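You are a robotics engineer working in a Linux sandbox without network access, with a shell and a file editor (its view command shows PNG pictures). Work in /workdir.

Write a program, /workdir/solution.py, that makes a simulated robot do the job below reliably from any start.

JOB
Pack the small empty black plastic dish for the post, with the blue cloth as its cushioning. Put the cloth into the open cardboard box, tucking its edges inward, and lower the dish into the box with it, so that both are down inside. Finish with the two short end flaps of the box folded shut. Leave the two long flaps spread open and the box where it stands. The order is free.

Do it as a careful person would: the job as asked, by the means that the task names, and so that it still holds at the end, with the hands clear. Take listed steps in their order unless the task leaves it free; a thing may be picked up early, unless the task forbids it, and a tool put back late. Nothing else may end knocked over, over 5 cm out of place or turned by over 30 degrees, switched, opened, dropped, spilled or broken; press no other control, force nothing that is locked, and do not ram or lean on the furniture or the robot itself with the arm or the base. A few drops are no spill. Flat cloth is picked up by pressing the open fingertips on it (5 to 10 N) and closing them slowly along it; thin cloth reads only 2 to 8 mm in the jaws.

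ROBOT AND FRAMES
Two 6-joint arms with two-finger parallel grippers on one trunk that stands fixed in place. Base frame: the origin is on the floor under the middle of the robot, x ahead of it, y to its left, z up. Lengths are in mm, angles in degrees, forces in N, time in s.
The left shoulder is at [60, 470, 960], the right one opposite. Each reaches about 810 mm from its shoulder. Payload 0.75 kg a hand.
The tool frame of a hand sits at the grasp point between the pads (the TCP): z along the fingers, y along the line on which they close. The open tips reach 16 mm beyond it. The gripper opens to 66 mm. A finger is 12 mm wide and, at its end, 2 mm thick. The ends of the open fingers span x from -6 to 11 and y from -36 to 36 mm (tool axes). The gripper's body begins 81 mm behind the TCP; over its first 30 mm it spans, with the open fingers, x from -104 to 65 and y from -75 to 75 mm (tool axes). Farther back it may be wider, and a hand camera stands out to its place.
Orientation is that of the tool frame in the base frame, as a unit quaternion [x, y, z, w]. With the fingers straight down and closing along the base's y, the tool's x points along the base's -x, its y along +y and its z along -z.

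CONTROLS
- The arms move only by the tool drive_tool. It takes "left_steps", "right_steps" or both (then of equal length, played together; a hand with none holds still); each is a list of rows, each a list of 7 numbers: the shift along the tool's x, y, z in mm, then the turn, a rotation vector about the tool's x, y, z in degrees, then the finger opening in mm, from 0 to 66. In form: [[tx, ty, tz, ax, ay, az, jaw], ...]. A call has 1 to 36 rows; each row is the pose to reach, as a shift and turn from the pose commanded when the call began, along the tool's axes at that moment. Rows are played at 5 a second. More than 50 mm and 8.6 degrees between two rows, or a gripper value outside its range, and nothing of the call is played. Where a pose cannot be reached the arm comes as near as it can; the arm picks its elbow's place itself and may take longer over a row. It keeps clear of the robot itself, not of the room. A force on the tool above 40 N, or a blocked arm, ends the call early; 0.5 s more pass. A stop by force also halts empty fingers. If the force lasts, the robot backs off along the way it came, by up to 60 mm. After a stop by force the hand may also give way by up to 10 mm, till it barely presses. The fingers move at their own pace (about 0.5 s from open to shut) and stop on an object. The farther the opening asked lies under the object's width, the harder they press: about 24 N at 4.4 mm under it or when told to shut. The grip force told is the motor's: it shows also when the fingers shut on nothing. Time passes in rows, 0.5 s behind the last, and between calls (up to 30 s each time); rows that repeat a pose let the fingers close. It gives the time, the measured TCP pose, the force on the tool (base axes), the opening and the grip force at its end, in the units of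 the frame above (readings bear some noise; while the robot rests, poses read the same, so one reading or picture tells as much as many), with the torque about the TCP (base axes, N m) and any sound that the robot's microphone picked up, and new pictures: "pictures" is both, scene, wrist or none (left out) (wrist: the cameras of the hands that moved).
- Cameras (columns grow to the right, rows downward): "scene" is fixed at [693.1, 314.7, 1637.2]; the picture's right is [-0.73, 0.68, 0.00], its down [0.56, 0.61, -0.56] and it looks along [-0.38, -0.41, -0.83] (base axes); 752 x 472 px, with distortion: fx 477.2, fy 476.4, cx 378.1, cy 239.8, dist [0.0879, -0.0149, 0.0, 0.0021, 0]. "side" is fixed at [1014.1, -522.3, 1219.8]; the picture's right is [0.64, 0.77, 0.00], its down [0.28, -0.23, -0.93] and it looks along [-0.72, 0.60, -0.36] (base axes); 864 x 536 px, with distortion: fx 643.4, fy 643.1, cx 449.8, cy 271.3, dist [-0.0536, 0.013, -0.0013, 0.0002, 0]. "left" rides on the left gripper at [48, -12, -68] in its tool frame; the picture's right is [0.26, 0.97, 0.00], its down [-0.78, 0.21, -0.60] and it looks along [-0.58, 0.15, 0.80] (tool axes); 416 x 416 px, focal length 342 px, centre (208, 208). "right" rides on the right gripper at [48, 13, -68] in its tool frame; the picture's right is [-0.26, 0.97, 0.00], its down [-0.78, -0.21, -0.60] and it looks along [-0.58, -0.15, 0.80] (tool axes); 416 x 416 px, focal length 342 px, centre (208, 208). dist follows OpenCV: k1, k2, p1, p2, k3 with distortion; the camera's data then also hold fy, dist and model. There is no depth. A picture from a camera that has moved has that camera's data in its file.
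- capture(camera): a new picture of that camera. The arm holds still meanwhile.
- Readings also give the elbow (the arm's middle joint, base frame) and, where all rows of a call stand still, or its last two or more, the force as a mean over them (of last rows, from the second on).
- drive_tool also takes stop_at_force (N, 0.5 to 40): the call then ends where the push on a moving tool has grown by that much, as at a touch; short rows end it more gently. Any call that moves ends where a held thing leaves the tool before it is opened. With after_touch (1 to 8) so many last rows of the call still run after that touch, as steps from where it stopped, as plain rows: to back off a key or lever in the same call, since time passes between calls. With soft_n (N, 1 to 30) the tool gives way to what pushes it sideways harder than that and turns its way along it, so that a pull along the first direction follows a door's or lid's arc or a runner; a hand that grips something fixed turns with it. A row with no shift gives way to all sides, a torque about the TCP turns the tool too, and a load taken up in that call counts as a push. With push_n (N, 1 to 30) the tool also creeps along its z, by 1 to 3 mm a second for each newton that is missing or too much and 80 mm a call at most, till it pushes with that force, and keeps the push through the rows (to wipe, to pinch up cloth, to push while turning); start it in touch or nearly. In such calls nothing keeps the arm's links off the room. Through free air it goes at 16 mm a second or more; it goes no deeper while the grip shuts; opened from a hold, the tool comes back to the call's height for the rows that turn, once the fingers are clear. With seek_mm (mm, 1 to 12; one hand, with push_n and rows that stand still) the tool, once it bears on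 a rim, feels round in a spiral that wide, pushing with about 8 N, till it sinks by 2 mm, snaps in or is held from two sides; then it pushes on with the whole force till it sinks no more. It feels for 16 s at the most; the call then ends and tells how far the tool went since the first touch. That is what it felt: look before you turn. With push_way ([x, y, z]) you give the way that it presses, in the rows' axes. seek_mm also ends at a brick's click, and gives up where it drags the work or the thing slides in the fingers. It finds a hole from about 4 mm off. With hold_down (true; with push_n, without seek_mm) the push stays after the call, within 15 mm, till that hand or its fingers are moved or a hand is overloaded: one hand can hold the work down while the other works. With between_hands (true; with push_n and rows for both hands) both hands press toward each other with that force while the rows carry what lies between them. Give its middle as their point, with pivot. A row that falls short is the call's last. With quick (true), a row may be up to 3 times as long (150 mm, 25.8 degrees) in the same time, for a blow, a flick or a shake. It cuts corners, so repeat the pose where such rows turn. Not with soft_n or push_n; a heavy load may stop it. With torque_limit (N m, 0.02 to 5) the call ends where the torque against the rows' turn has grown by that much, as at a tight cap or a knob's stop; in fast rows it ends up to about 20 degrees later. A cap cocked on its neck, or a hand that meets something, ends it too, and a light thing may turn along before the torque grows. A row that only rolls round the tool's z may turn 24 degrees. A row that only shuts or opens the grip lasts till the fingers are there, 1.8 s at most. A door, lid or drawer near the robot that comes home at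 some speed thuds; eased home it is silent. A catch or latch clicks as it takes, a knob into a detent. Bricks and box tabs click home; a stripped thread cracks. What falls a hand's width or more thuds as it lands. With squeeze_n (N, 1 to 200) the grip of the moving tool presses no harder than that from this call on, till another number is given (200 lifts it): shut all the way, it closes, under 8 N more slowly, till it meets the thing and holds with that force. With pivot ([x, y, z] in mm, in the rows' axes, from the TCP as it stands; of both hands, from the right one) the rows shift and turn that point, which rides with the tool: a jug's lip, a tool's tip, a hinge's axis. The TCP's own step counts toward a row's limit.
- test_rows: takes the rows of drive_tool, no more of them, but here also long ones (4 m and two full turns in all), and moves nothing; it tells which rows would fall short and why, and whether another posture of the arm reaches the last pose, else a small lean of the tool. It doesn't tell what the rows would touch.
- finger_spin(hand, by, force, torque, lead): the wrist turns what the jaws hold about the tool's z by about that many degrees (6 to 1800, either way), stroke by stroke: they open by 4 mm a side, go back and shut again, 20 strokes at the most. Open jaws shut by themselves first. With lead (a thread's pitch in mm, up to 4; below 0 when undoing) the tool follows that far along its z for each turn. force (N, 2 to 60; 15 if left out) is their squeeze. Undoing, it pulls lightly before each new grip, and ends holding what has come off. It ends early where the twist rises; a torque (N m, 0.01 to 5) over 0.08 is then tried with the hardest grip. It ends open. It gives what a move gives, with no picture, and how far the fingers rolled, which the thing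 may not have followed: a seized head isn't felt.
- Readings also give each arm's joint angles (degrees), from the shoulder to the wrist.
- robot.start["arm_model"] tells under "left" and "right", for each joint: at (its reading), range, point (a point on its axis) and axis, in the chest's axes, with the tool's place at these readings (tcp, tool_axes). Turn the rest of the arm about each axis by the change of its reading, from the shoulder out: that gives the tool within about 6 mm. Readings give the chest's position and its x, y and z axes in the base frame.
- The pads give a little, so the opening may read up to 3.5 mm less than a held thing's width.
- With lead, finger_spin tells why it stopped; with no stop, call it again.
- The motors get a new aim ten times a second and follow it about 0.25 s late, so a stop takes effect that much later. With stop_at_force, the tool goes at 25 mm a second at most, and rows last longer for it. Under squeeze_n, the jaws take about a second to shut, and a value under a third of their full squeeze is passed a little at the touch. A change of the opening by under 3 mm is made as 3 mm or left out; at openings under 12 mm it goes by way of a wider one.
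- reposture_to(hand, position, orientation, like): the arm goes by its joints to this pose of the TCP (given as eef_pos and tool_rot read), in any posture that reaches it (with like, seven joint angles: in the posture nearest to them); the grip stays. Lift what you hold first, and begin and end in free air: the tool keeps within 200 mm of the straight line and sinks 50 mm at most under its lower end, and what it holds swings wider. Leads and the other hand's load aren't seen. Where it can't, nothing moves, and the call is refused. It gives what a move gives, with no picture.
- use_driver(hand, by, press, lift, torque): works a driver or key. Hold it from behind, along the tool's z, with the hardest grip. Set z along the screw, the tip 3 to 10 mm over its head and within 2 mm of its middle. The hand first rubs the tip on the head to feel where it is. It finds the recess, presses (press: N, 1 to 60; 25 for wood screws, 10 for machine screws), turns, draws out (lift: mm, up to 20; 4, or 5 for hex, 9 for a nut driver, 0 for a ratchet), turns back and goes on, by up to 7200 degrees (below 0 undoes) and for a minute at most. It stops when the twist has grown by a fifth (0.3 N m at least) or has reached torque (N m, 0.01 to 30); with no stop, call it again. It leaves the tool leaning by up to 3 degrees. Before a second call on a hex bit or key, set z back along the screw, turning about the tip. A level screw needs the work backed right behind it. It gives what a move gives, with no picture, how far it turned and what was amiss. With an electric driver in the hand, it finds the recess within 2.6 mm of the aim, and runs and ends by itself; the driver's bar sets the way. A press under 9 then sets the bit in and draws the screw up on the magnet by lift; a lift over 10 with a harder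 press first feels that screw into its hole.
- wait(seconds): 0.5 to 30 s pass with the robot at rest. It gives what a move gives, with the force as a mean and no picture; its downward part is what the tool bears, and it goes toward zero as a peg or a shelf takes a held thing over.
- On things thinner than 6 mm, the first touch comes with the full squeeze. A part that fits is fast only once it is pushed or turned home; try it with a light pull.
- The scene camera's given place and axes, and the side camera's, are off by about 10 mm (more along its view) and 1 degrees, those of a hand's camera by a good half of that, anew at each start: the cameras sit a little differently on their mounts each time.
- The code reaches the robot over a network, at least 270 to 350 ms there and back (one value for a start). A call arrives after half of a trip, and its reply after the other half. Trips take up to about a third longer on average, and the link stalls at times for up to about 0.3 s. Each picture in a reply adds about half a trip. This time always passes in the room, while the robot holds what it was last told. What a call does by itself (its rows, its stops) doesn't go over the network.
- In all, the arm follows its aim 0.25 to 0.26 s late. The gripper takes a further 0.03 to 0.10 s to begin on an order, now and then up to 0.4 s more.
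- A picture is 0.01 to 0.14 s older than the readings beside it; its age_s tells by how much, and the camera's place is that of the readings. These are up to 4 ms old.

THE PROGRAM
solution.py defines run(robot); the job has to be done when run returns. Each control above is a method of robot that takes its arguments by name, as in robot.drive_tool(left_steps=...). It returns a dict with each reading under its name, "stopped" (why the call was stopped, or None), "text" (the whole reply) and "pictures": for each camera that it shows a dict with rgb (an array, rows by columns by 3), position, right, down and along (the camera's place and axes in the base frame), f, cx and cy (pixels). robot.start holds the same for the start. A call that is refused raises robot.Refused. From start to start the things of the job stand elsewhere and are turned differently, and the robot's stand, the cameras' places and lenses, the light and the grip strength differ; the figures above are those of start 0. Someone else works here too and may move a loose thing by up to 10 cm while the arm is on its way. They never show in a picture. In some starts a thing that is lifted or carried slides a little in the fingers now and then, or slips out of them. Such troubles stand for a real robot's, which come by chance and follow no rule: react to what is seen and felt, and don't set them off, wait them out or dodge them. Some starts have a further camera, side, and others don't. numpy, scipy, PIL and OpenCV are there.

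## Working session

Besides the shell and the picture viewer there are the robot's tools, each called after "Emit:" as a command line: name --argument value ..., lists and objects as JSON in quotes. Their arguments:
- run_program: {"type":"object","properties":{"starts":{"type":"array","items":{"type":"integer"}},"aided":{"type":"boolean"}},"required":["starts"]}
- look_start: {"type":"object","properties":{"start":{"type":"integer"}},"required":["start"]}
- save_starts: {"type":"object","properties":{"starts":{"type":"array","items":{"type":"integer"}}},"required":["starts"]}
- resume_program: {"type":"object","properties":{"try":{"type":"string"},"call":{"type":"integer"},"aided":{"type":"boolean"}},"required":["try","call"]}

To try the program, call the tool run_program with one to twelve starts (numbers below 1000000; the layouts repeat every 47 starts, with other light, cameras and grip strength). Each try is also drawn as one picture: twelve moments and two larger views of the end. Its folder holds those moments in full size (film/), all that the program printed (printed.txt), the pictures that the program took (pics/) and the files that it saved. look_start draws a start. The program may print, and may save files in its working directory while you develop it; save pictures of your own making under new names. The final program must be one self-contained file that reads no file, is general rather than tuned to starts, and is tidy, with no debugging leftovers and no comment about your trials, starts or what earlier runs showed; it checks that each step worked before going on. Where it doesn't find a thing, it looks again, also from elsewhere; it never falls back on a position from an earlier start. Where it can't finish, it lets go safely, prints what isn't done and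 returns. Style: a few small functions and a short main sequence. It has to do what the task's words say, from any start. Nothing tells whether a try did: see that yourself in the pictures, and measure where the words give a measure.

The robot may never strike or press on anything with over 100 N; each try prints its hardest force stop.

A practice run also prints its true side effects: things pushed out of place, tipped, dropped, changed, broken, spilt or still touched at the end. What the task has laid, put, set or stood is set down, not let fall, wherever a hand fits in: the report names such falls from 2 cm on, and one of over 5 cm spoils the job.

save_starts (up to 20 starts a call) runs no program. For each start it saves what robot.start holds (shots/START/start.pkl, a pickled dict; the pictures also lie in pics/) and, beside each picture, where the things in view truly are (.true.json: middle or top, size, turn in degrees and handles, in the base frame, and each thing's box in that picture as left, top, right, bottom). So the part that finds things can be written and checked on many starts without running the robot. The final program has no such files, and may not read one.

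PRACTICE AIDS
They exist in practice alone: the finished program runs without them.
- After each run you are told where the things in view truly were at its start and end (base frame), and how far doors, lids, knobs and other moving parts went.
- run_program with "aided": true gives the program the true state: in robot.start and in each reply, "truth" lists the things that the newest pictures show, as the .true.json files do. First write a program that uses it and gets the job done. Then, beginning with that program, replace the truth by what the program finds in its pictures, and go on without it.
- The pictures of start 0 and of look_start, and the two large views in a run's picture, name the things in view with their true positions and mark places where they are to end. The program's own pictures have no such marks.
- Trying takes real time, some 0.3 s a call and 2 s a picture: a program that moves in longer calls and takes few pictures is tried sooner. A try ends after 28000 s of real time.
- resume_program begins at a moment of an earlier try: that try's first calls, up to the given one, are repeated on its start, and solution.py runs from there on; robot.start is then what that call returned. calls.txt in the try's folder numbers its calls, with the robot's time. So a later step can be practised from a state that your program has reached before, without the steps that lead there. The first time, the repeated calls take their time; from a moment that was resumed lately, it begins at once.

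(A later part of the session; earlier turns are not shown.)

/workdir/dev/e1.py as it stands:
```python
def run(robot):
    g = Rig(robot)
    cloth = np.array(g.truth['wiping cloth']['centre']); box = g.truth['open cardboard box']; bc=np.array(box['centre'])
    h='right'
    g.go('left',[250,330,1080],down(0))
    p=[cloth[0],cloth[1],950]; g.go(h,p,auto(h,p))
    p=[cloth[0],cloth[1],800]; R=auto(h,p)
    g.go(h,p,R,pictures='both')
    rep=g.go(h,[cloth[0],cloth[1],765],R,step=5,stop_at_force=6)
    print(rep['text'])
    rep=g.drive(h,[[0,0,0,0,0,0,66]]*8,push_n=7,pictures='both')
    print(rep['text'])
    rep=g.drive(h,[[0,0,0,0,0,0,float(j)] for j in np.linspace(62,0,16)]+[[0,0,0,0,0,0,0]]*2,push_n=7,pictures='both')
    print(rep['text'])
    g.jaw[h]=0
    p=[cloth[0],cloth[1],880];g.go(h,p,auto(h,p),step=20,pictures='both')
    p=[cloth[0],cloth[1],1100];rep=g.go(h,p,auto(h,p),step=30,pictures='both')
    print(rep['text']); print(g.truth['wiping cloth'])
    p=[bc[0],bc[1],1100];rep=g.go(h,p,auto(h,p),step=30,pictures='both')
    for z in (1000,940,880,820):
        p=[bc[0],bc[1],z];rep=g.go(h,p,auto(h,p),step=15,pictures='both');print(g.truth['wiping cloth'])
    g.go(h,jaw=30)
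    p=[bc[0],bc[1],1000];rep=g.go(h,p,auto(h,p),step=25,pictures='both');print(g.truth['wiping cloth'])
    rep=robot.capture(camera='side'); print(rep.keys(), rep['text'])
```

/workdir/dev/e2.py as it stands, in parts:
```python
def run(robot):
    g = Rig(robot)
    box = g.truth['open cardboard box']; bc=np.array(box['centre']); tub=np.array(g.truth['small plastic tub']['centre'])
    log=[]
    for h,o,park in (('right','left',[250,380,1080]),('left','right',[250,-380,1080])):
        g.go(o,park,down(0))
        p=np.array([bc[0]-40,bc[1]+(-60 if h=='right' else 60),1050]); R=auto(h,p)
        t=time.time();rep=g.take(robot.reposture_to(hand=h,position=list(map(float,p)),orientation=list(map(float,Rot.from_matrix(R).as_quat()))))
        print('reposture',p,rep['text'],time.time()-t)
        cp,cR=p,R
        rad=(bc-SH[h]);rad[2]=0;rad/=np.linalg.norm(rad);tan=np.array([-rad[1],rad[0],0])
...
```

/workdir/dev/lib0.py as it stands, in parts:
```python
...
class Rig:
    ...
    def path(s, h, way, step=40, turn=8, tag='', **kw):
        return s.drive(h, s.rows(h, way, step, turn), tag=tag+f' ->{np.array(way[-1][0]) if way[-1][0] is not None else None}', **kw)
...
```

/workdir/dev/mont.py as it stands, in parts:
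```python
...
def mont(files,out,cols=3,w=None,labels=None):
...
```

View /workdir/dev/m1.png

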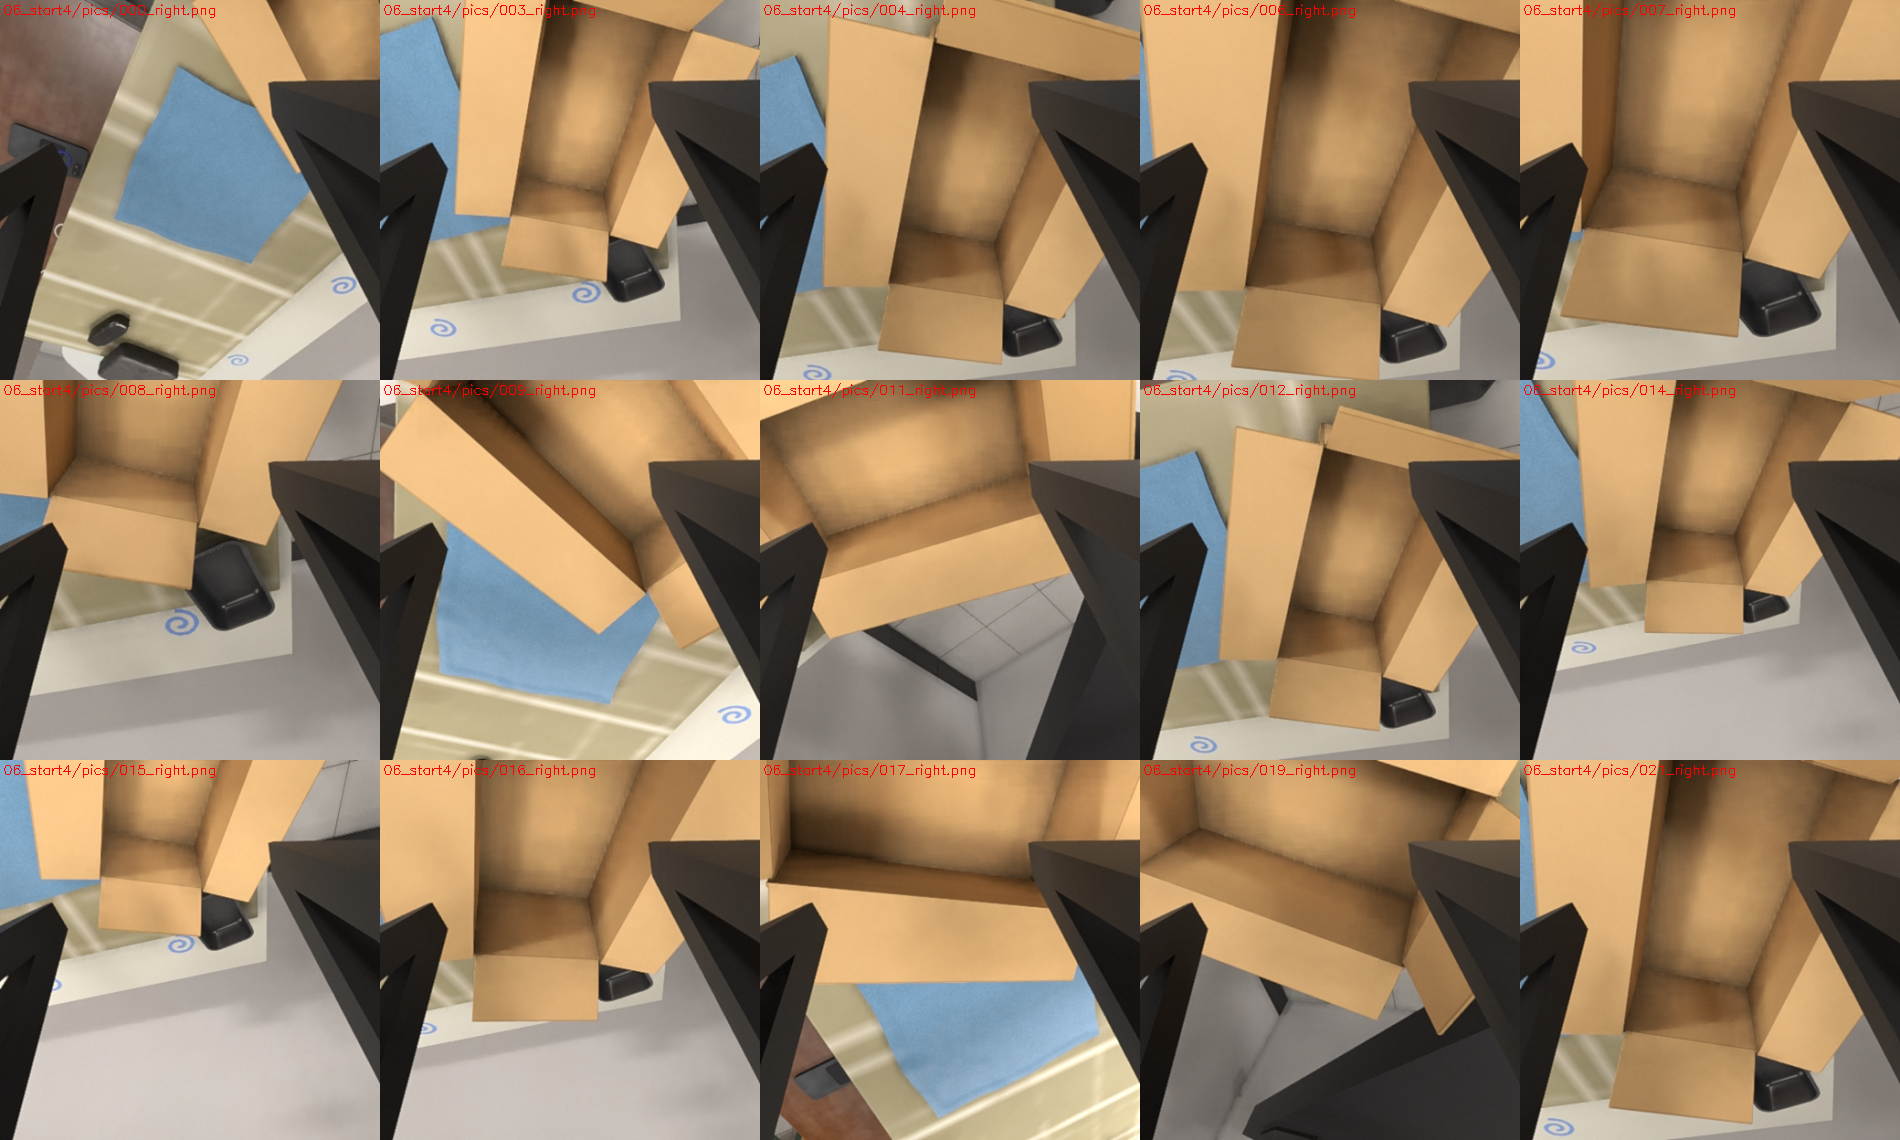

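```bash
cd /workdir; cat > dev/kin.py <<'E'
import numpy as np
from scipy.spatial.transform import Rotation as Rot
IDX=[0,1,3,4,5,6]
class Kin:
    def __init__(s,model,chest=np.array([0,0,960.])):
        s.at=np.array(model['at'])[IDX]; s.pt=np.array(model['point'])[IDX]+chest
        s.ax=np.array(model['axis'])[IDX]; s.ax/=np.linalg.norm(s.ax,axis=1)[:,None]
        s.tcp=np.array(model['tcp'])+chest; s.R=Rot.from_matrix(np.array(model['tool_axes']).T).as_matrix()
        s.rng=np.array(model['range'])[IDX]
    def fk(s,q):
        R=np.eye(3);t=np.zeros(3);P=[];A=[]
        for i in range(6):
            P.append(R@s.pt[i]+t);A.append(R@s.ax[i])
            Q=Rot.from_rotvec(s.ax[i]*np.radians(q[i]-s.at[i])).as_matrix()
            t=t+R@(s.pt[i]-Q@s.pt[i]);R=R@Q
        return R@s.tcp+t,R@s.R,np.array(P),np.array(A)
    def jac(s,q):
        p,R,P,A=s.fk(q)
        return np.vstack([np.cross(A,p-P).T,A.T])
    def ik(s,p,R,q):
        q=np.array(q,float)
        for _ in range(30):
            a,B,P,A=s.fk(q);J=np.vstack([np.cross(A,a-P).T,A.T])
            e=np.r_[p-a,Rot.from_matrix(R@B.T).as_rotvec()]
            q+=np.degrees(np.linalg.solve(J,e))
            if np.abs(e).max()<1e-4:break
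        return q
E
cat > dev/an1.py <<'E'
import sys,pickle;sys.path.insert(0,'dev')
from kin import *
np.set_printoptions(precision=2,suppress=True,linewidth=220,sign=' ',floatmode='fixed')
for s in (4,7):
    st=pickle.load(open(f'shots/{s}/start.pkl','rb'));log=pickle.load(open(f'runs/006_start{s}/log.pkl','rb'))
    prev=None
    for L in log:
        h=L['h'];K=Kin(st['arm_model'][h]);r=L['rep']
        qm=np.array(r[h+'_joint angles'])[IDX]
        qm2=K.ik(np.array(r[h+'_eef_pos']),Rot.from_quat(r[h+'_tool_rot']).as_matrix(),qm)
        qc=K.ik(L['cp'],L['cR'],qm)
        J=K.jac(qm);tau=J.T@np.r_[np.array(r[h+'_force'])/1000,r[h+'_torque']]
        if s==4 or h=='left':print(h[0],qc[1:3],'dq',(qc-prev)[[1,2,4]] if prev is not None else '','err',qm2-qc,'tau',tau[[0,1,2,4]], '%.2f'%np.abs(qm-qm2).max())
        prev=qc
E
python3 dev/an1.py
```

```text
r [ 12.85  75.15] dq  err [-0.15  1.98 -0.31 -0.06  0.38  0.05] tau [ 0.19 -1.54 -5.46 -3.15] 0.06
r [ 10.20  92.32] dq [ -2.65  17.16 -14.51] err [-0.01  2.37 -0.55 -0.02  0.58  0.04] tau [-0.33 -0.31 -5.47 -3.56] 0.07
r [ 19.52  86.58] dq [ 9.32 -5.74 -3.58] err [-0.03  0.08  1.08  0.06  0.32  0.00] tau [-0.47  1.65  5.88  3.80] 0.06
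r [ 31.60  66.95] dq [ 12.08 -19.63   7.54] err [-0.03  0.08  1.37  0.02 -0.33  0.02] tau [-0.33  2.47  6.56  4.13] 0.03
r [ 37.37  45.61] dq [  5.77 -21.34  10.57] err [-0.08  0.03  1.80  0.02 -0.88  0.07] tau [-0.38  3.61  7.41  5.60] 0.31
r [ 23.61  68.55] dq [-13.76  22.94  -4.21] err [ 0.10  2.23  0.12 -0.19 -0.10 -0.51] tau [ 0.52 -1.16 -6.48 -4.63] 0.07
r [ 23.62  68.54] dq [ 0.01 -0.01  0.00] err [ 0.03  2.09  0.35  0.01  0.09  0.47] tau [ 0.34  0.68 -1.44 -1.46] 0.08
r [  5.74  94.40] dq [-17.88  25.86  -7.96] err [ 0.02  2.20 -0.54 -0.02  0.50 -0.29] tau [ 0.39 -0.54 -5.02 -2.94] 0.06
r [ -6.29 111.16] dq [-12.03  16.76 -24.73] err [-0.04  1.82 -0.43  0.12  0.70 -0.26] tau [ 0.28 -0.41 -5.12 -2.86] 0.17
r [  3.24  88.38] dq [  9.52 -22.78  13.26] err [-0.16 -0.09  1.39  0.25 -0.40 -0.38] tau [-0.42  1.88  5.91  3.24] 0.07
r [   7.46  104.47] dq [  4.22  16.09 -20.31] err [-0.06  0.09 -0.15  0.30  0.43 -0.43] tau [-0.53 -2.56 -2.87 -0.72] 0.12
r [   7.44  104.50] dq [-0.02  0.03 -0.06] err [-0.03  0.38  0.02  0.03  0.11  0.06] tau [-0.02 -1.23 -0.20  0.18] 0.20
r [   7.45  104.49] dq [ 0.00 -0.01  0.00] err [-0.03  0.43  0.19 -0.12  0.12  0.36] tau [-0.26 -0.63 -0.31 -0.03] 0.03
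r [ 19.00  85.38] dq [ 11.56 -19.10  27.59] err [ 0.12  0.30  0.91 -0.24 -0.35 -0.38] tau [ 0.32  1.84  6.11  3.40] 0.10
r [ 18.55  84.12] dq [-0.46 -1.27  1.72] err [ 0.06  0.90  0.64 -0.10 -0.11 -0.23] tau [ 0.23  2.51  5.68  2.75] 0.08
r [ 18.15  82.77] dq [-0.40 -1.34  1.74] err [ 0.06  1.29  0.78 -0.11 -0.12 -0.13] tau [ 0.16  2.85  4.88  2.00] 0.11
r [ 17.80  81.35] dq [-0.35 -1.42  1.76] err [ 0.06  1.62  0.89 -0.07 -0.19 -0.14] tau [ 0.38  3.11  4.21  1.35] 0.06
r [ 17.97  82.07] dq [ 0.17  0.72 -0.89] err [ 0.07  1.43  0.14 -0.11  0.38 -0.22] tau [ 0.21  0.66  0.10 -0.00] 0.07
r [ 18.15  82.77] dq [ 0.18  0.70 -0.88] err [ 0.05  1.24 -0.40 -0.15  0.48 -0.24] tau [ 0.60 -2.02 -4.37 -2.04] 0.09
r [ 18.34  83.45] dq [ 0.19  0.68 -0.87] err [ 0.07  1.02 -0.15 -0.09  0.31 -0.22] tau [-0.21 -2.04 -4.14 -1.82] 0.07
r [ 18.55  84.12] dq [ 0.21  0.66 -0.87] err [ 0.05  0.86 -0.33 -0.03  0.49 -0.26] tau [-0.04 -2.20 -3.62 -1.39] 0.11
r [ 18.77  84.76] dq [ 0.22  0.64 -0.86] err [-0.03  0.64 -0.38  0.08  0.47 -0.36] tau [-0.05 -2.61 -3.46 -1.06] 0.22
r [ 19.00  85.38] dq [ 0.24  0.62 -0.86] err [ 0.01  0.40 -0.20  0.03  0.41 -0.31] tau [-0.13 -2.86 -3.46 -0.91] 0.16
r [ 19.95  83.93] dq [ 0.95 -1.46  0.51] err [ 0.03  0.21  0.82 -0.03 -0.01 -0.27] tau [ 0.35  1.92  6.23  3.44] 0.12
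r [ 20.91  82.44] dq [ 0.96 -1.48  0.53] err [ 0.02  0.26  0.83 -0.03 -0.06 -0.28] tau [ 0.27  1.97  6.28  3.52] 0.13
r [ 21.88  80.93] dq [ 0.97 -1.51  0.55] err [ 0.04  0.23  0.98 -0.03 -0.19 -0.27] tau [-0.12  2.06  6.29  3.53] 0.12
r [ 20.91  82.44] dq [-0.97  1.51 -0.55] err [ 0.02  1.24 -0.28 -0.04  0.32 -0.28] tau [ 0.17 -1.79 -4.08 -1.96] 0.13
r [ 19.95  83.93] dq [-0.96  1.48 -0.53] err [-0.03  2.19 -0.25  0.03  0.32 -0.35] tau [ 0.22 -0.65 -5.46 -3.53] 0.20
r [ 19.00  85.38] dq [-0.95  1.46 -0.51] err [-0.01  2.37 -0.23  0.02  0.37 -0.32] tau [ 0.07 -0.84 -5.86 -3.71] 0.17
r [ 19.01  85.38] dq [ 0.01 -0.01  0.00] err [-0.25  2.32 -0.12  0.04  0.32 -0.47] tau [-0.12 -0.70 -5.98 -3.85] 0.18
r [ 19.03  85.35] dq [ 0.02 -0.02  0.01] err [-0.19  2.31 -0.11 -0.03  0.37 -0.39] tau [-0.19  0.68 -2.73 -2.39] 0.14
r [ 19.01  85.38] dq [-0.02  0.02 -0.01] err [ 0.11  2.21  0.03  0.01  0.16  0.05] tau [ 0.47  0.57 -2.76 -2.41] 0.11
r [ 19.00  85.38] dq [-0.01  0.01 -0.00] err [ 0.10  2.18  0.01 -0.02  0.22  0.05] tau [ 0.15  0.70 -3.13 -2.71] 0.04
r [ 16.98  72.98] dq [ -2.02 -12.40  14.42] err [ 0.02  2.23  0.70 -0.04 -0.01 -0.03] tau [ 0.08  3.56  2.92  0.15] 0.09
r [ 19.00  85.38] dq [  2.02  12.40 -14.42] err [ 0.02  0.29 -0.33  0.04  0.40 -0.05] tau [ 0.14 -2.85 -2.90 -0.51] 0.14
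r [ 16.98  72.98] dq [ -2.02 -12.40  14.42] err [-0.03  2.25  0.80 -0.04 -0.13  0.02] tau [-0.19  3.59  2.94  0.14] 0.07
r [ 19.00  85.38] dq [  2.02  12.40 -14.42] err [ 0.00  0.33 -0.23  0.04  0.26 -0.06] tau [-0.27 -2.85 -2.91 -0.48] 0.08
r [ 16.98  72.98] dq [ -2.02 -12.40  14.42] err [-0.02  2.26  1.19 -0.04 -0.53  0.03] tau [ 0.17  3.47  2.92  0.26] 0.08
l [ 32.53  45.92] dq [ 15.54 -27.06  -5.49] err [ 0.17  0.80  0.29 -0.08  0.06 -0.06] tau [ 0.37  1.96  4.09  3.10] 0.08
l [ 39.91  44.80] dq [ 7.38 -1.11  8.73] err [ 0.10  0.31  0.66 -0.02 -0.14  0.08] tau [ 0.60  3.70  7.41  5.66] 0.14
l [ 43.32  46.82] dq [  3.41   2.01 -13.42] err [ 0.04  0.47 -0.31  0.11  0.78 -0.06] tau [ 0.73 -1.13  0.79  1.59] 0.01
l [ 45.72  45.67] dq [  2.40  -1.14 -17.25] err [ 0.03  0.16  0.65 -0.05  0.21 -0.08] tau [-0.47 -1.79 -0.98 -0.02] 0.06
l [ 42.84  45.89] dq [ -2.88   0.22 -14.34] err [ 0.01  3.04  0.70  0.29  0.26 -0.36] tau [-0.02  0.95 -3.01 -3.05] 0.12
l [ 38.57  46.64] dq [-4.27  0.75 22.49] err [-0.16  3.22  0.34  0.19  0.05  0.16] tau [-0.39  3.59  0.35 -1.57] 0.09
l [ 38.55  46.68] dq [-0.02  0.05 -0.02] err [-0.05  2.84  0.20  0.02  0.08 -0.72] tau [ 0.04 -0.23 -5.08 -4.94] 0.12
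l [ 36.32  47.31] dq [-2.22  0.63 25.62] err [-0.27  2.71  0.14  0.25 -0.35  0.34] tau [-0.22 -2.04 -7.15 -6.50] 0.06
l [ 19.76  76.84] dq [-16.56  29.53 -32.96] err [-0.16  2.62 -0.15  0.04  0.43 -0.00] tau [-0.77 -0.54 -5.91 -4.23] 0.13
l [ 32.84  44.82] dq [ 13.08 -32.02  15.94] err [-0.02 -0.32  2.16 -0.14 -0.83  0.20] tau [-0.06  2.69  6.63  5.36] 0.05
l [ 34.18  62.91] dq [  1.34  18.09 -16.43] err [-0.00  0.12  0.32 -0.05  0.07  0.21] tau [-0.01 -3.33 -2.67 -0.73] 0.07
l [ 34.16  62.95] dq [-0.02  0.04 -0.07] err [-0.04  0.45  0.52 -0.02 -0.18  0.01] tau [ 0.18 -2.56 -2.51 -0.85] 0.10
l [ 34.14  62.99] dq [-0.02  0.04 -0.02] err [ 0.03  0.67  0.15 -0.14  0.31  0.09] tau [ 0.11  0.07  2.51  1.93] 0.09
l [ 43.37  44.82] dq [  9.23 -18.18  18.99] err [-0.20  0.24  0.99  0.21 -0.33  0.11] tau [-0.37  3.01  6.42  5.15] 0.11
l [ 43.54  42.59] dq [ 0.17 -2.23  2.06] err [-0.12  0.20  1.55  0.07 -0.64  0.04] tau [-0.49  3.85  7.27  5.61] 0.13
l [ 43.87  40.07] dq [ 0.32 -2.51  2.19] err [-0.12 -0.12  2.07  0.12 -0.99 -0.05] tau [-0.08  3.74  7.36  5.95] 0.05
l [ 44.38  37.20] dq [ 0.51 -2.87  2.36] err [-0.10 -0.21  2.02  0.06 -0.96 -0.09] tau [-0.22  4.10  7.56  6.17] 0.38
l [ 44.10  38.69] dq [-0.28  1.49 -1.20] err [-0.10 -0.03  0.90  0.09 -0.44 -0.09] tau [-0.64 -4.06 -3.25 -1.17] 0.07
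l [ 43.87  40.07] dq [-0.23  1.38 -1.16] err [-0.10  0.31  0.66  0.11 -0.28 -0.09] tau [-0.55 -3.05 -3.24 -1.75] 0.26
l [ 43.68  41.37] dq [-0.18  1.30 -1.11] err [-0.12  0.41  0.93  0.13 -0.39 -0.11] tau [ 0.29 -3.50 -3.81 -2.07] 0.21
l [ 43.54  42.59] dq [-0.14  1.22 -1.08] err [-0.07  0.58  0.47  0.06 -0.20 -0.06] tau [-0.27 -3.62 -3.88 -2.06] 0.24
l [ 43.44  43.73] dq [-0.10  1.15 -1.04] err [-0.09  0.39  1.11  0.12 -0.55 -0.08] tau [-0.10 -3.10 -3.71 -2.12] 0.25
l [ 43.37  44.82] dq [-0.07  1.08 -1.01] err [-0.05  0.52  0.44 -0.04 -0.05 -0.04] tau [ 0.11 -3.41 -3.54 -1.76] 0.16
l [ 45.14  41.56] dq [ 1.77 -3.26  1.49] err [-0.05 -0.06  1.61  0.02 -0.54 -0.04] tau [ 0.19  3.19  7.31  6.10] 0.13
l [ 47.10  37.92] dq [ 1.96 -3.64  1.68] err [-0.03 -0.23  2.12  0.01 -0.89 -0.02] tau [-0.14  4.07  7.72  6.32] 0.16
l [ 49.34  33.70] dq [ 2.24 -4.22  1.98] err [-0.03 -0.04  1.69  0.01 -0.65 -0.02] tau [-0.11  4.37  7.54  6.43] 0.06
l [ 47.10  37.92] dq [-2.24  4.22 -1.98] err [-0.02  2.30  0.77  0.01 -0.21 -0.06] tau [-0.31 -0.74 -3.48 -3.59] 0.21
l [ 45.14  41.56] dq [-1.96  3.64 -1.68] err [-0.04  3.02  0.10  0.09  0.10 -0.08] tau [-0.72 -2.87 -7.85 -7.02] 0.09
l [ 43.37  44.82] dq [-1.77  3.26 -1.49] err [-0.02  2.96  0.24  0.03 -0.09 -0.06] tau [-0.06 -2.42 -7.71 -6.79] 0.05
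l [ 43.38  44.80] dq [ 0.01 -0.01  0.01] err [ 0.28  2.85  0.41 -0.19 -0.18  0.26] tau [ 0.04 -0.02 -4.31 -4.65] 0.10
l [ 43.40  44.76] dq [ 0.02 -0.04  0.02] err [ 0.23  2.66  0.78 -0.23 -0.36  0.37] tau [ 0.54 -2.28 -7.53 -6.63] 0.18
l [ 43.38  44.80] dq [-0.02  0.04 -0.02] err [-0.24  2.62  0.81 -0.14 -0.36 -0.10] tau [-0.35 -2.30 -7.12 -6.21] 0.11
l [ 43.37  44.82] dq [-0.01  0.01 -0.01] err [-0.17  2.60  0.80 -0.11 -0.32 -0.19] tau [-0.67  1.74 -1.52 -2.61] 0.11
l [ 18050.94 -36344.87] dq [ 18007.57 -36389.69  18382.12] err [    -0.15 -17998.44  36359.33     -0.10 -18360.34     -0.17] tau [ 0.58 -0.23  1.32  2.57] 0.84
l [ 43.37  44.82] dq [-18007.57  36389.69 -18382.12] err [-0.13  2.25  2.91 -0.06 -1.98 -0.15] tau [-0.99 -1.65 -6.98 -6.20] 0.06
l [-595.56 1666.72] dq [-638.93 1621.90 -982.97] err [   -0.04   647.05 -1650.03    -0.10  1003.79    -0.06] tau [ 0.23  0.78  2.03  2.84] 0.29
l [ 43.37  44.82] dq [  638.93 -1621.90   982.97] err [-0.01  2.40  2.30 -0.09 -1.78 -0.03] tau [-0.44 -2.79 -7.69 -6.39] 0.22
l [ 34.54  48.25] dq [-8.83  3.43  5.40] err [  0.02  16.50 -30.71  -0.13  14.76  -0.01] tau [ 0.07  0.94  2.23  3.07] 1.24
l [ 31.95  45.41] dq [  5.56 -12.94   1.38] err [ 0.03  0.49  0.66 -0.10 -0.84  0.26] tau [ 0.11 -2.13 -2.82 -1.91] 0.11
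l [ 30.36  61.35] dq [-1.59 15.95 -8.36] err [-0.04  2.10  0.65  0.14 -0.10  0.15] tau [ 0.58 -0.83 -5.82 -4.62] 0.07
l [ 41.37  49.78] dq [ 11.01 -11.57   0.57] err [-0.11 -0.14  1.56  0.13 -0.45  0.08] tau [-0.30  2.41  6.00  4.51] 0.07
l [ 43.99  46.29] dq [  2.62  -3.49 -14.13] err [-0.01 -0.26  1.69 -0.25  0.37  0.20] tau [-0.56  2.95  6.25  5.02] 0.05
l [ 40.74  44.90] dq [ -3.26  -1.39 -11.35] err [ 0.09  3.06 -0.31 -0.30  1.28  0.04] tau [ 0.04  3.72  2.35  0.78] 0.02
l [ 37.47  46.26] dq [-3.27  1.36 19.89] err [-0.26  3.13 -0.42  0.26  0.20  0.40] tau [-1.10 -0.62 -5.15 -5.32] 0.09
l [ 37.42  46.36] dq [-0.05  0.10 -0.05] err [-0.08  2.39  0.79  0.05 -0.28 -0.41] tau [-0.44  1.08 -2.13 -2.83] 0.25
l [ 25.51  65.51] dq [-11.91  19.16   5.77] err [-0.21  2.57 -0.24  0.34 -0.04  0.39] tau [-0.40 -0.28 -5.28 -4.62] 0.07
l [ 11.76  88.58] dq [-13.75  23.06 -29.31] err [ 0.03  2.38 -0.47  0.01  0.80  0.19] tau [ 0.18 -0.07 -4.74 -3.24] 0.12
l [ 24.14  58.51] dq [ 12.38 -30.06  17.68] err [-0.05  0.03  1.42 -0.07 -0.66  0.04] tau [ 0.13  2.46  5.68  3.84] 0.09
l [ 25.37  77.69] dq [  1.23  19.18 -20.41] err [ 0.10  0.33 -0.13  0.04  0.37  0.18] tau [-0.26 -2.72 -2.05 -0.35] 0.08
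l [ 25.36  77.72] dq [-0.01  0.03 -0.06] err [ 0.09  0.54  0.10 -0.02  0.39 -0.01] tau [ 0.37  0.68  3.42  2.11] 0.11
l [ 25.32  77.79] dq [-0.03  0.06 -0.03] err [ 0.02  0.64  0.06  0.01  0.43 -0.32] tau [ 0.04 -0.38  1.10  0.91] 0.09
l [ 41.36  47.89] dq [ 16.04 -29.89  33.90] err [-0.12  0.35  0.85  0.08 -0.33  0.49] tau [-0.45  2.59  6.05  4.65] 0.14
l [ 41.46  45.80] dq [ 0.10 -2.09  1.99] err [-0.14  0.28  1.04  0.08 -0.45 -0.09] tau [ 0.30  2.72  6.11  4.74] 0.07
l [ 41.68  43.48] dq [ 0.22 -2.32  2.10] err [-0.14  0.20  1.19  0.08 -0.52 -0.09] tau [ 0.04  2.58  6.09  4.93] 0.15
l [ 42.06  40.87] dq [ 0.38 -2.61  2.23] err [-0.14  0.35  1.17  0.13 -0.55 -0.08] tau [-0.05  3.39  6.57  5.15] 0.14
l [ 41.85  42.22] dq [-0.21  1.34 -1.13] err [-0.13  0.86 -0.62  0.12  0.48 -0.17] tau [ 0.37 -3.17 -2.32 -0.50] 0.20
l [ 41.68  43.48] dq [-0.17  1.26 -1.10] err [-0.15  1.04 -0.80  0.18  0.58 -0.19] tau [-0.15 -3.10 -2.76 -1.04] 0.15
l [ 41.55  44.67] dq [-0.13  1.19 -1.06] err [-0.11  1.24 -0.33  0.04  0.37 -0.17] tau [-0.02 -3.18 -3.60 -1.84] 0.15
l [ 41.46  45.80] dq [-0.10  1.13 -1.03] err [-0.10  1.34 -0.35  0.09  0.39 -0.16] tau [ 0.31 -2.80 -3.72 -2.19] 0.14
l [ 41.39  46.87] dq [-0.06  1.07 -1.01] err [-0.10  1.34 -0.06  0.05  0.25 -0.16] tau [-0.68 -2.94 -4.15 -2.51] 0.05
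l [ 41.36  47.89] dq [-0.03  1.02 -0.98] err [-0.12  1.41  0.07  0.16  0.26 -0.18] tau [-0.43 -2.45 -4.18 -2.80] 0.06
l [ 42.98  44.94] dq [ 1.63 -2.96  1.33] err [-0.13  0.30  0.94  0.08 -0.38 -0.18] tau [ 0.45  2.81  6.28  4.91] 0.08
l [ 44.75  41.70] dq [ 1.76 -3.24  1.47] err [-0.15  0.48  0.61  0.13 -0.12 -0.20] tau [-0.06  3.25  6.46  5.13] 0.09
l [ 46.69  38.08] dq [ 1.95 -3.62  1.67] err [-0.14  0.21  1.09  0.13 -0.33 -0.19] tau [ 0.32  3.77  6.86  5.53] 0.13
l [ 44.75  41.70] dq [-1.95  3.62 -1.67] err [-0.12  2.55 -0.44  0.08  0.45 -0.18] tau [-0.21 -2.10 -5.64 -4.98] 0.24
l [ 42.98  44.94] dq [-1.76  3.24 -1.47] err [-0.10  2.87 -0.06  0.04  0.16 -0.15] tau [-0.30 -1.96 -6.54 -5.83] 0.12
l [ 41.36  47.89] dq [-1.63  2.96 -1.33] err [-0.06  2.87 -0.12  0.04  0.22 -0.12] tau [-0.06 -2.05 -6.73 -5.72] 0.09
l [ 41.37  47.88] dq [ 0.01 -0.01  0.01] err [ 0.18  2.75  0.10  0.02  0.13 -0.03] tau [ 0.17 -0.71 -4.32 -3.97] 0.08
l [ 41.39  47.84] dq [ 0.02 -0.04  0.02] err [ 0.15  2.70  0.15  0.15  0.17  0.09] tau [-0.28  0.48 -2.41 -2.74] 0.08
l [ 41.37  47.88] dq [-0.02  0.04 -0.02] err [-0.19  2.83 -0.14  0.16  0.33 -0.25] tau [-0.05 -1.19 -5.22 -4.65] 0.26
l [ 41.36  47.89] dq [-0.01  0.01 -0.01] err [-0.22  2.75  0.02  0.13  0.15 -0.44] tau [-0.57 -1.52 -5.41 -4.66] 0.09
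l [ 44.14  27.81] dq [  2.78 -20.08  17.30] err [-0.20  5.38 -9.53  0.08  5.02 -0.38] tau [-0.37  1.04  2.44  3.14] 0.22
l [ 41.36  47.89] dq [ -2.78  20.08 -17.30] err [-0.13  2.55  0.46  0.03 -0.04 -0.34] tau [-0.09 -1.24 -6.08 -5.43] 0.15
l [ 50.49  14.99] dq [  9.13 -32.90  23.77] err [-0.15  0.01  1.60  0.08 -0.75 -0.33] tau [-0.10  0.73  1.89  2.61] 0.21
l [ 41.36  47.89] dq [ -9.13  32.90 -23.77] err [-0.19  2.84 -0.04  0.24  0.32 -0.41] tau [-0.28 -1.67 -6.50 -5.66] 0.16
l [ 54.15   7.60] dq [ 12.79 -40.29  27.50] err [-0.08 -2.35  6.38  0.10 -2.91 -0.10] tau [-0.46 -0.40  0.81  1.85] 0.22
```

```bash
cd /workdir; cat > dev/vis0.py <<'E'
import numpy as np, cv2, pickle, json
from scipy.spatial.transform import Rotation as Rot
np.set_printoptions(precision=1, suppress=True, linewidth=200)
class Cam:
    def __init__(s,pic):
        s.rgb=pic['rgb']; s.p=np.array(pic['position'],float)
        s.R=Rot.from_matrix(np.array([pic['right'],pic['down'],pic['along']]).T).as_matrix()
        s.K=np.array([[pic['f'],0,pic['cx']],[0,pic.get('fy',pic['f']),pic['cy']],[0,0,1.]]); s.d=np.array(pic.get('dist',np.zeros(5)),float)
    def proj(s,P,p=None,R=None):
        p=s.p if p is None else p;R=s.R if R is None else R
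        c=(np.asarray(P,float)-p)@R; z=np.maximum(c[...,2],1); x=c[...,0]/z;y=c[...,1]/z
        r=np.minimum(x*x+y*y,1.5);k1,k2,p1,p2,k3=s.d[:5];g=1+k1*r+k2*r*r+k3*r**3
        xd=x*g+2*p1*x*y+p2*(r+2*x*x);yd=y*g+p1*(r+2*y*y)+2*p2*x*y
        return np.stack([xd*s.K[0,0]+s.K[0,2]-.5,yd*s.K[1,1]+s.K[1,2]-.5],-1)
def boxedges():
    E=[]
    a,b,H=101,55,86
    for sx in(1,-1):
        t=np.radians(30);tip=np.array([a+55*np.sin(t),H+55*np.cos(t)]);w=54
        q=[(sx*a,-w,H),(sx*tip[0],-w,tip[1]),(sx*tip[0],w,tip[1]),(sx*a,w,H)]
        E+=[(q[i],q[(i+1)%4]) for i in range(4)]
        t=np.radians(80);tip=np.array([b+55*np.sin(t),89+55*np.cos(t)]);w=103
        q=[(-w,sx*b,89),(-w,sx*tip[0],tip[1]),(w,sx*tip[0],tip[1]),(w,sx*b,89)]
        E+=[(q[i],q[(i+1)%4]) for i in range(4)]
    q=[(a,b,6),(-a,b,6),(-a,-b,6),(a,-b,6)];E+=[(q[i],q[(i+1)%4]) for i in range(4)];E+=[(p,(p[0],p[1],H)) for p in q]
    q=[(104,58,0),(-104,58,0),(-104,-58,0),(104,-58,0)];E+=[(q[i],q[(i+1)%4]) for i in range(4)]
    return np.array(E,float)
def place(P,x,y,yaw,z=761): return P@Rot.from_euler('z',yaw,degrees=True).as_matrix().T+[x,y,z]
def draw(cam,E,p=None,R=None,k=2,col=(255,0,0),im=None):
    if im is None: im=cv2.resize(cam.rgb[...,::-1],None,fx=k,fy=k,interpolation=cv2.INTER_CUBIC)
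    for a,b in E:
        u=(cam.proj(np.linspace(a,b,10),p,R)+.5)*k-.5
        cv2.polylines(im,[np.int32(u*16)],False,col,1,cv2.LINE_AA,4)
    return im
def truth(s):
    T={}
    for c in ['left','right','side','scene']:
        try:
            for t in json.load(open(f'shots/{s}/pics/000_{c}.true.json'))['things']: T[t['name']]=t
        except FileNotFoundError: pass
    return T
E
cat > dev/an2.py <<'E'
import sys;sys.path.insert(0,'dev')
from vis0 import *;from mont import mont
ims=[]
for s in (4,7):
    log=pickle.load(open(f'runs/006_start{s}/log.pkl','rb'));b=truth(s)['open cardboard box']
    E=place(boxedges(),*b['centre'][:2],b['yaw'])
    L=[l for l in log if l['rep'].get('pictures')]
    for l in [L[i] for i in (0,2,5,7,14,16,19,21)]:
        c=Cam(l['rep']['pictures'][l['h']]);ims.append(draw(c,E,k=1))
mont(ims,'dev/m1.png',4,416)
E
python3 dev/an2.py
```

```text
(no output)
```

View /workdir/dev/m1.png

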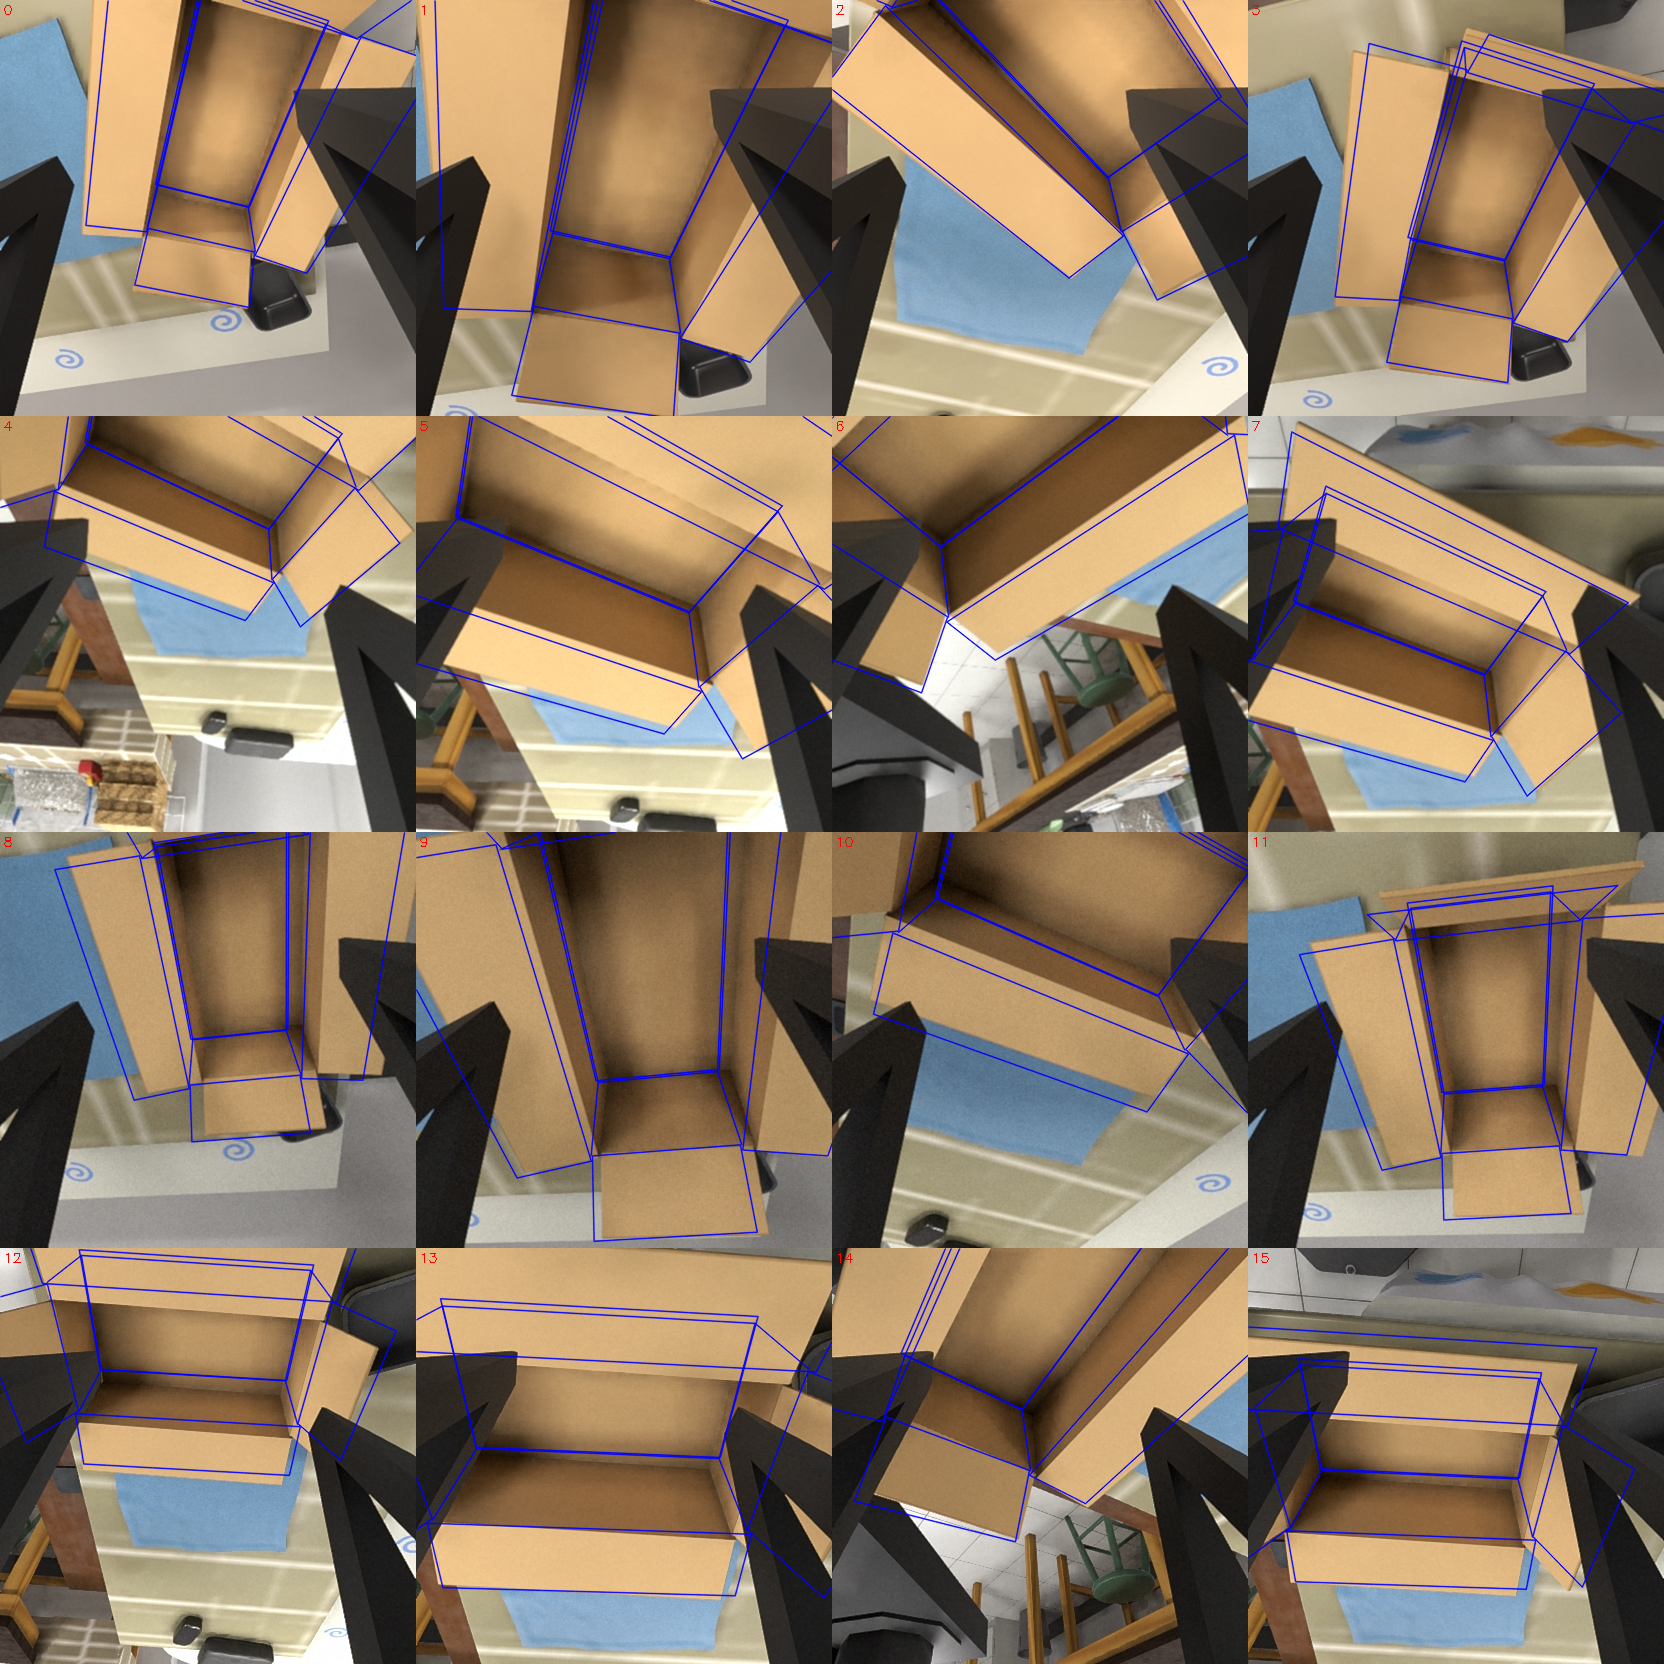

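```bash
cd /workdir; cat > dev/an3.py <<'E'
import sys;sys.path.insert(0,'dev')
from vis0 import *
np.set_printoptions(precision=2)
D={k:[] for k in('flap','cloth','mat','dish','white')}
for s in range(60):
    st=pickle.load(open(f'shots/{s}/start.pkl','rb'));T=truth(s);b=T['open cardboard box']
    for cn in('scene','side','right','left'):
        c=Cam(st['pictures'][cn]);im=cv2.blur(c.rgb,(5,5)).astype(float)+1
        def at(P):
            u=np.int32(c.proj(np.array(P,float)))
            if 0<=u[0]<im.shape[1] and 0<=u[1]<im.shape[0]:
                v=im[u[1],u[0]];return [np.log(v[0]/v[1]),np.log(v[1]/v[2]),v[1]]
        for k,P in(('flap',[b['centre'][0],b['centre'][1],847]),('cloth',T['wiping cloth']['centre']),('dish',T['small plastic tub']['centre'])):
            v=at(P)
            if v: D[k].append(v+[cn in('left','right')])
        v=at((np.array(T['small plastic tub']['centre'])*.5+np.array(T['wiping cloth']['centre'])*.5)*[1,1,0]+[50,30,761])
        if v:D['mat'].append(v+[cn in('left','right')])
im=np.full((900,900,3),255,np.uint8)
for k,col in(('flap',(0,128,255)),('cloth',(255,0,0)),('mat',(0,160,0)),('dish',(0,0,0))):
    for a,b,_,w in D[k]: cv2.circle(im,(int(450+a*700),int(450-b*500)),3,col,1 if w else -1)
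    if D[k]:print(k,np.percentile(np.array(D[k])[:,:3],[5,25,50,75,95],axis=0).T)
for v in np.arange(-.6,.7,.1):
    cv2.putText(im,'%.1f'%v,(int(450+v*700)-10,890),0,.4,0);cv2.putText(im,'%.1f'%v,(0,int(450-v*500)),0,.4,0)
cv2.imwrite('dev/m1.png',im)
E
python3 dev/an3.py
```

```text
flap [[  0.03   0.24   0.27   0.31   0.37]
 [  0.02   0.4    0.44   0.5    0.57]
 [ 36.    68.25  93.5  109.   140.15]]
cloth [[ -0.36  -0.31  -0.28  -0.23  -0.12]
 [ -0.25  -0.21  -0.18  -0.15  -0.09]
 [110.   128.   142.   152.   170.  ]]
mat [[ -0.29   0.01   0.05   0.08   0.22]
 [ -0.16   0.09   0.2    0.26   0.38]
 [ 28.   110.   133.   151.   177.  ]]
dish [[ -0.06  -0.02   0.     0.04   0.12]
 [ -0.06  -0.02   0.     0.04   0.27]
 [ 29.    40.    48.    57.   108.9 ]]
```

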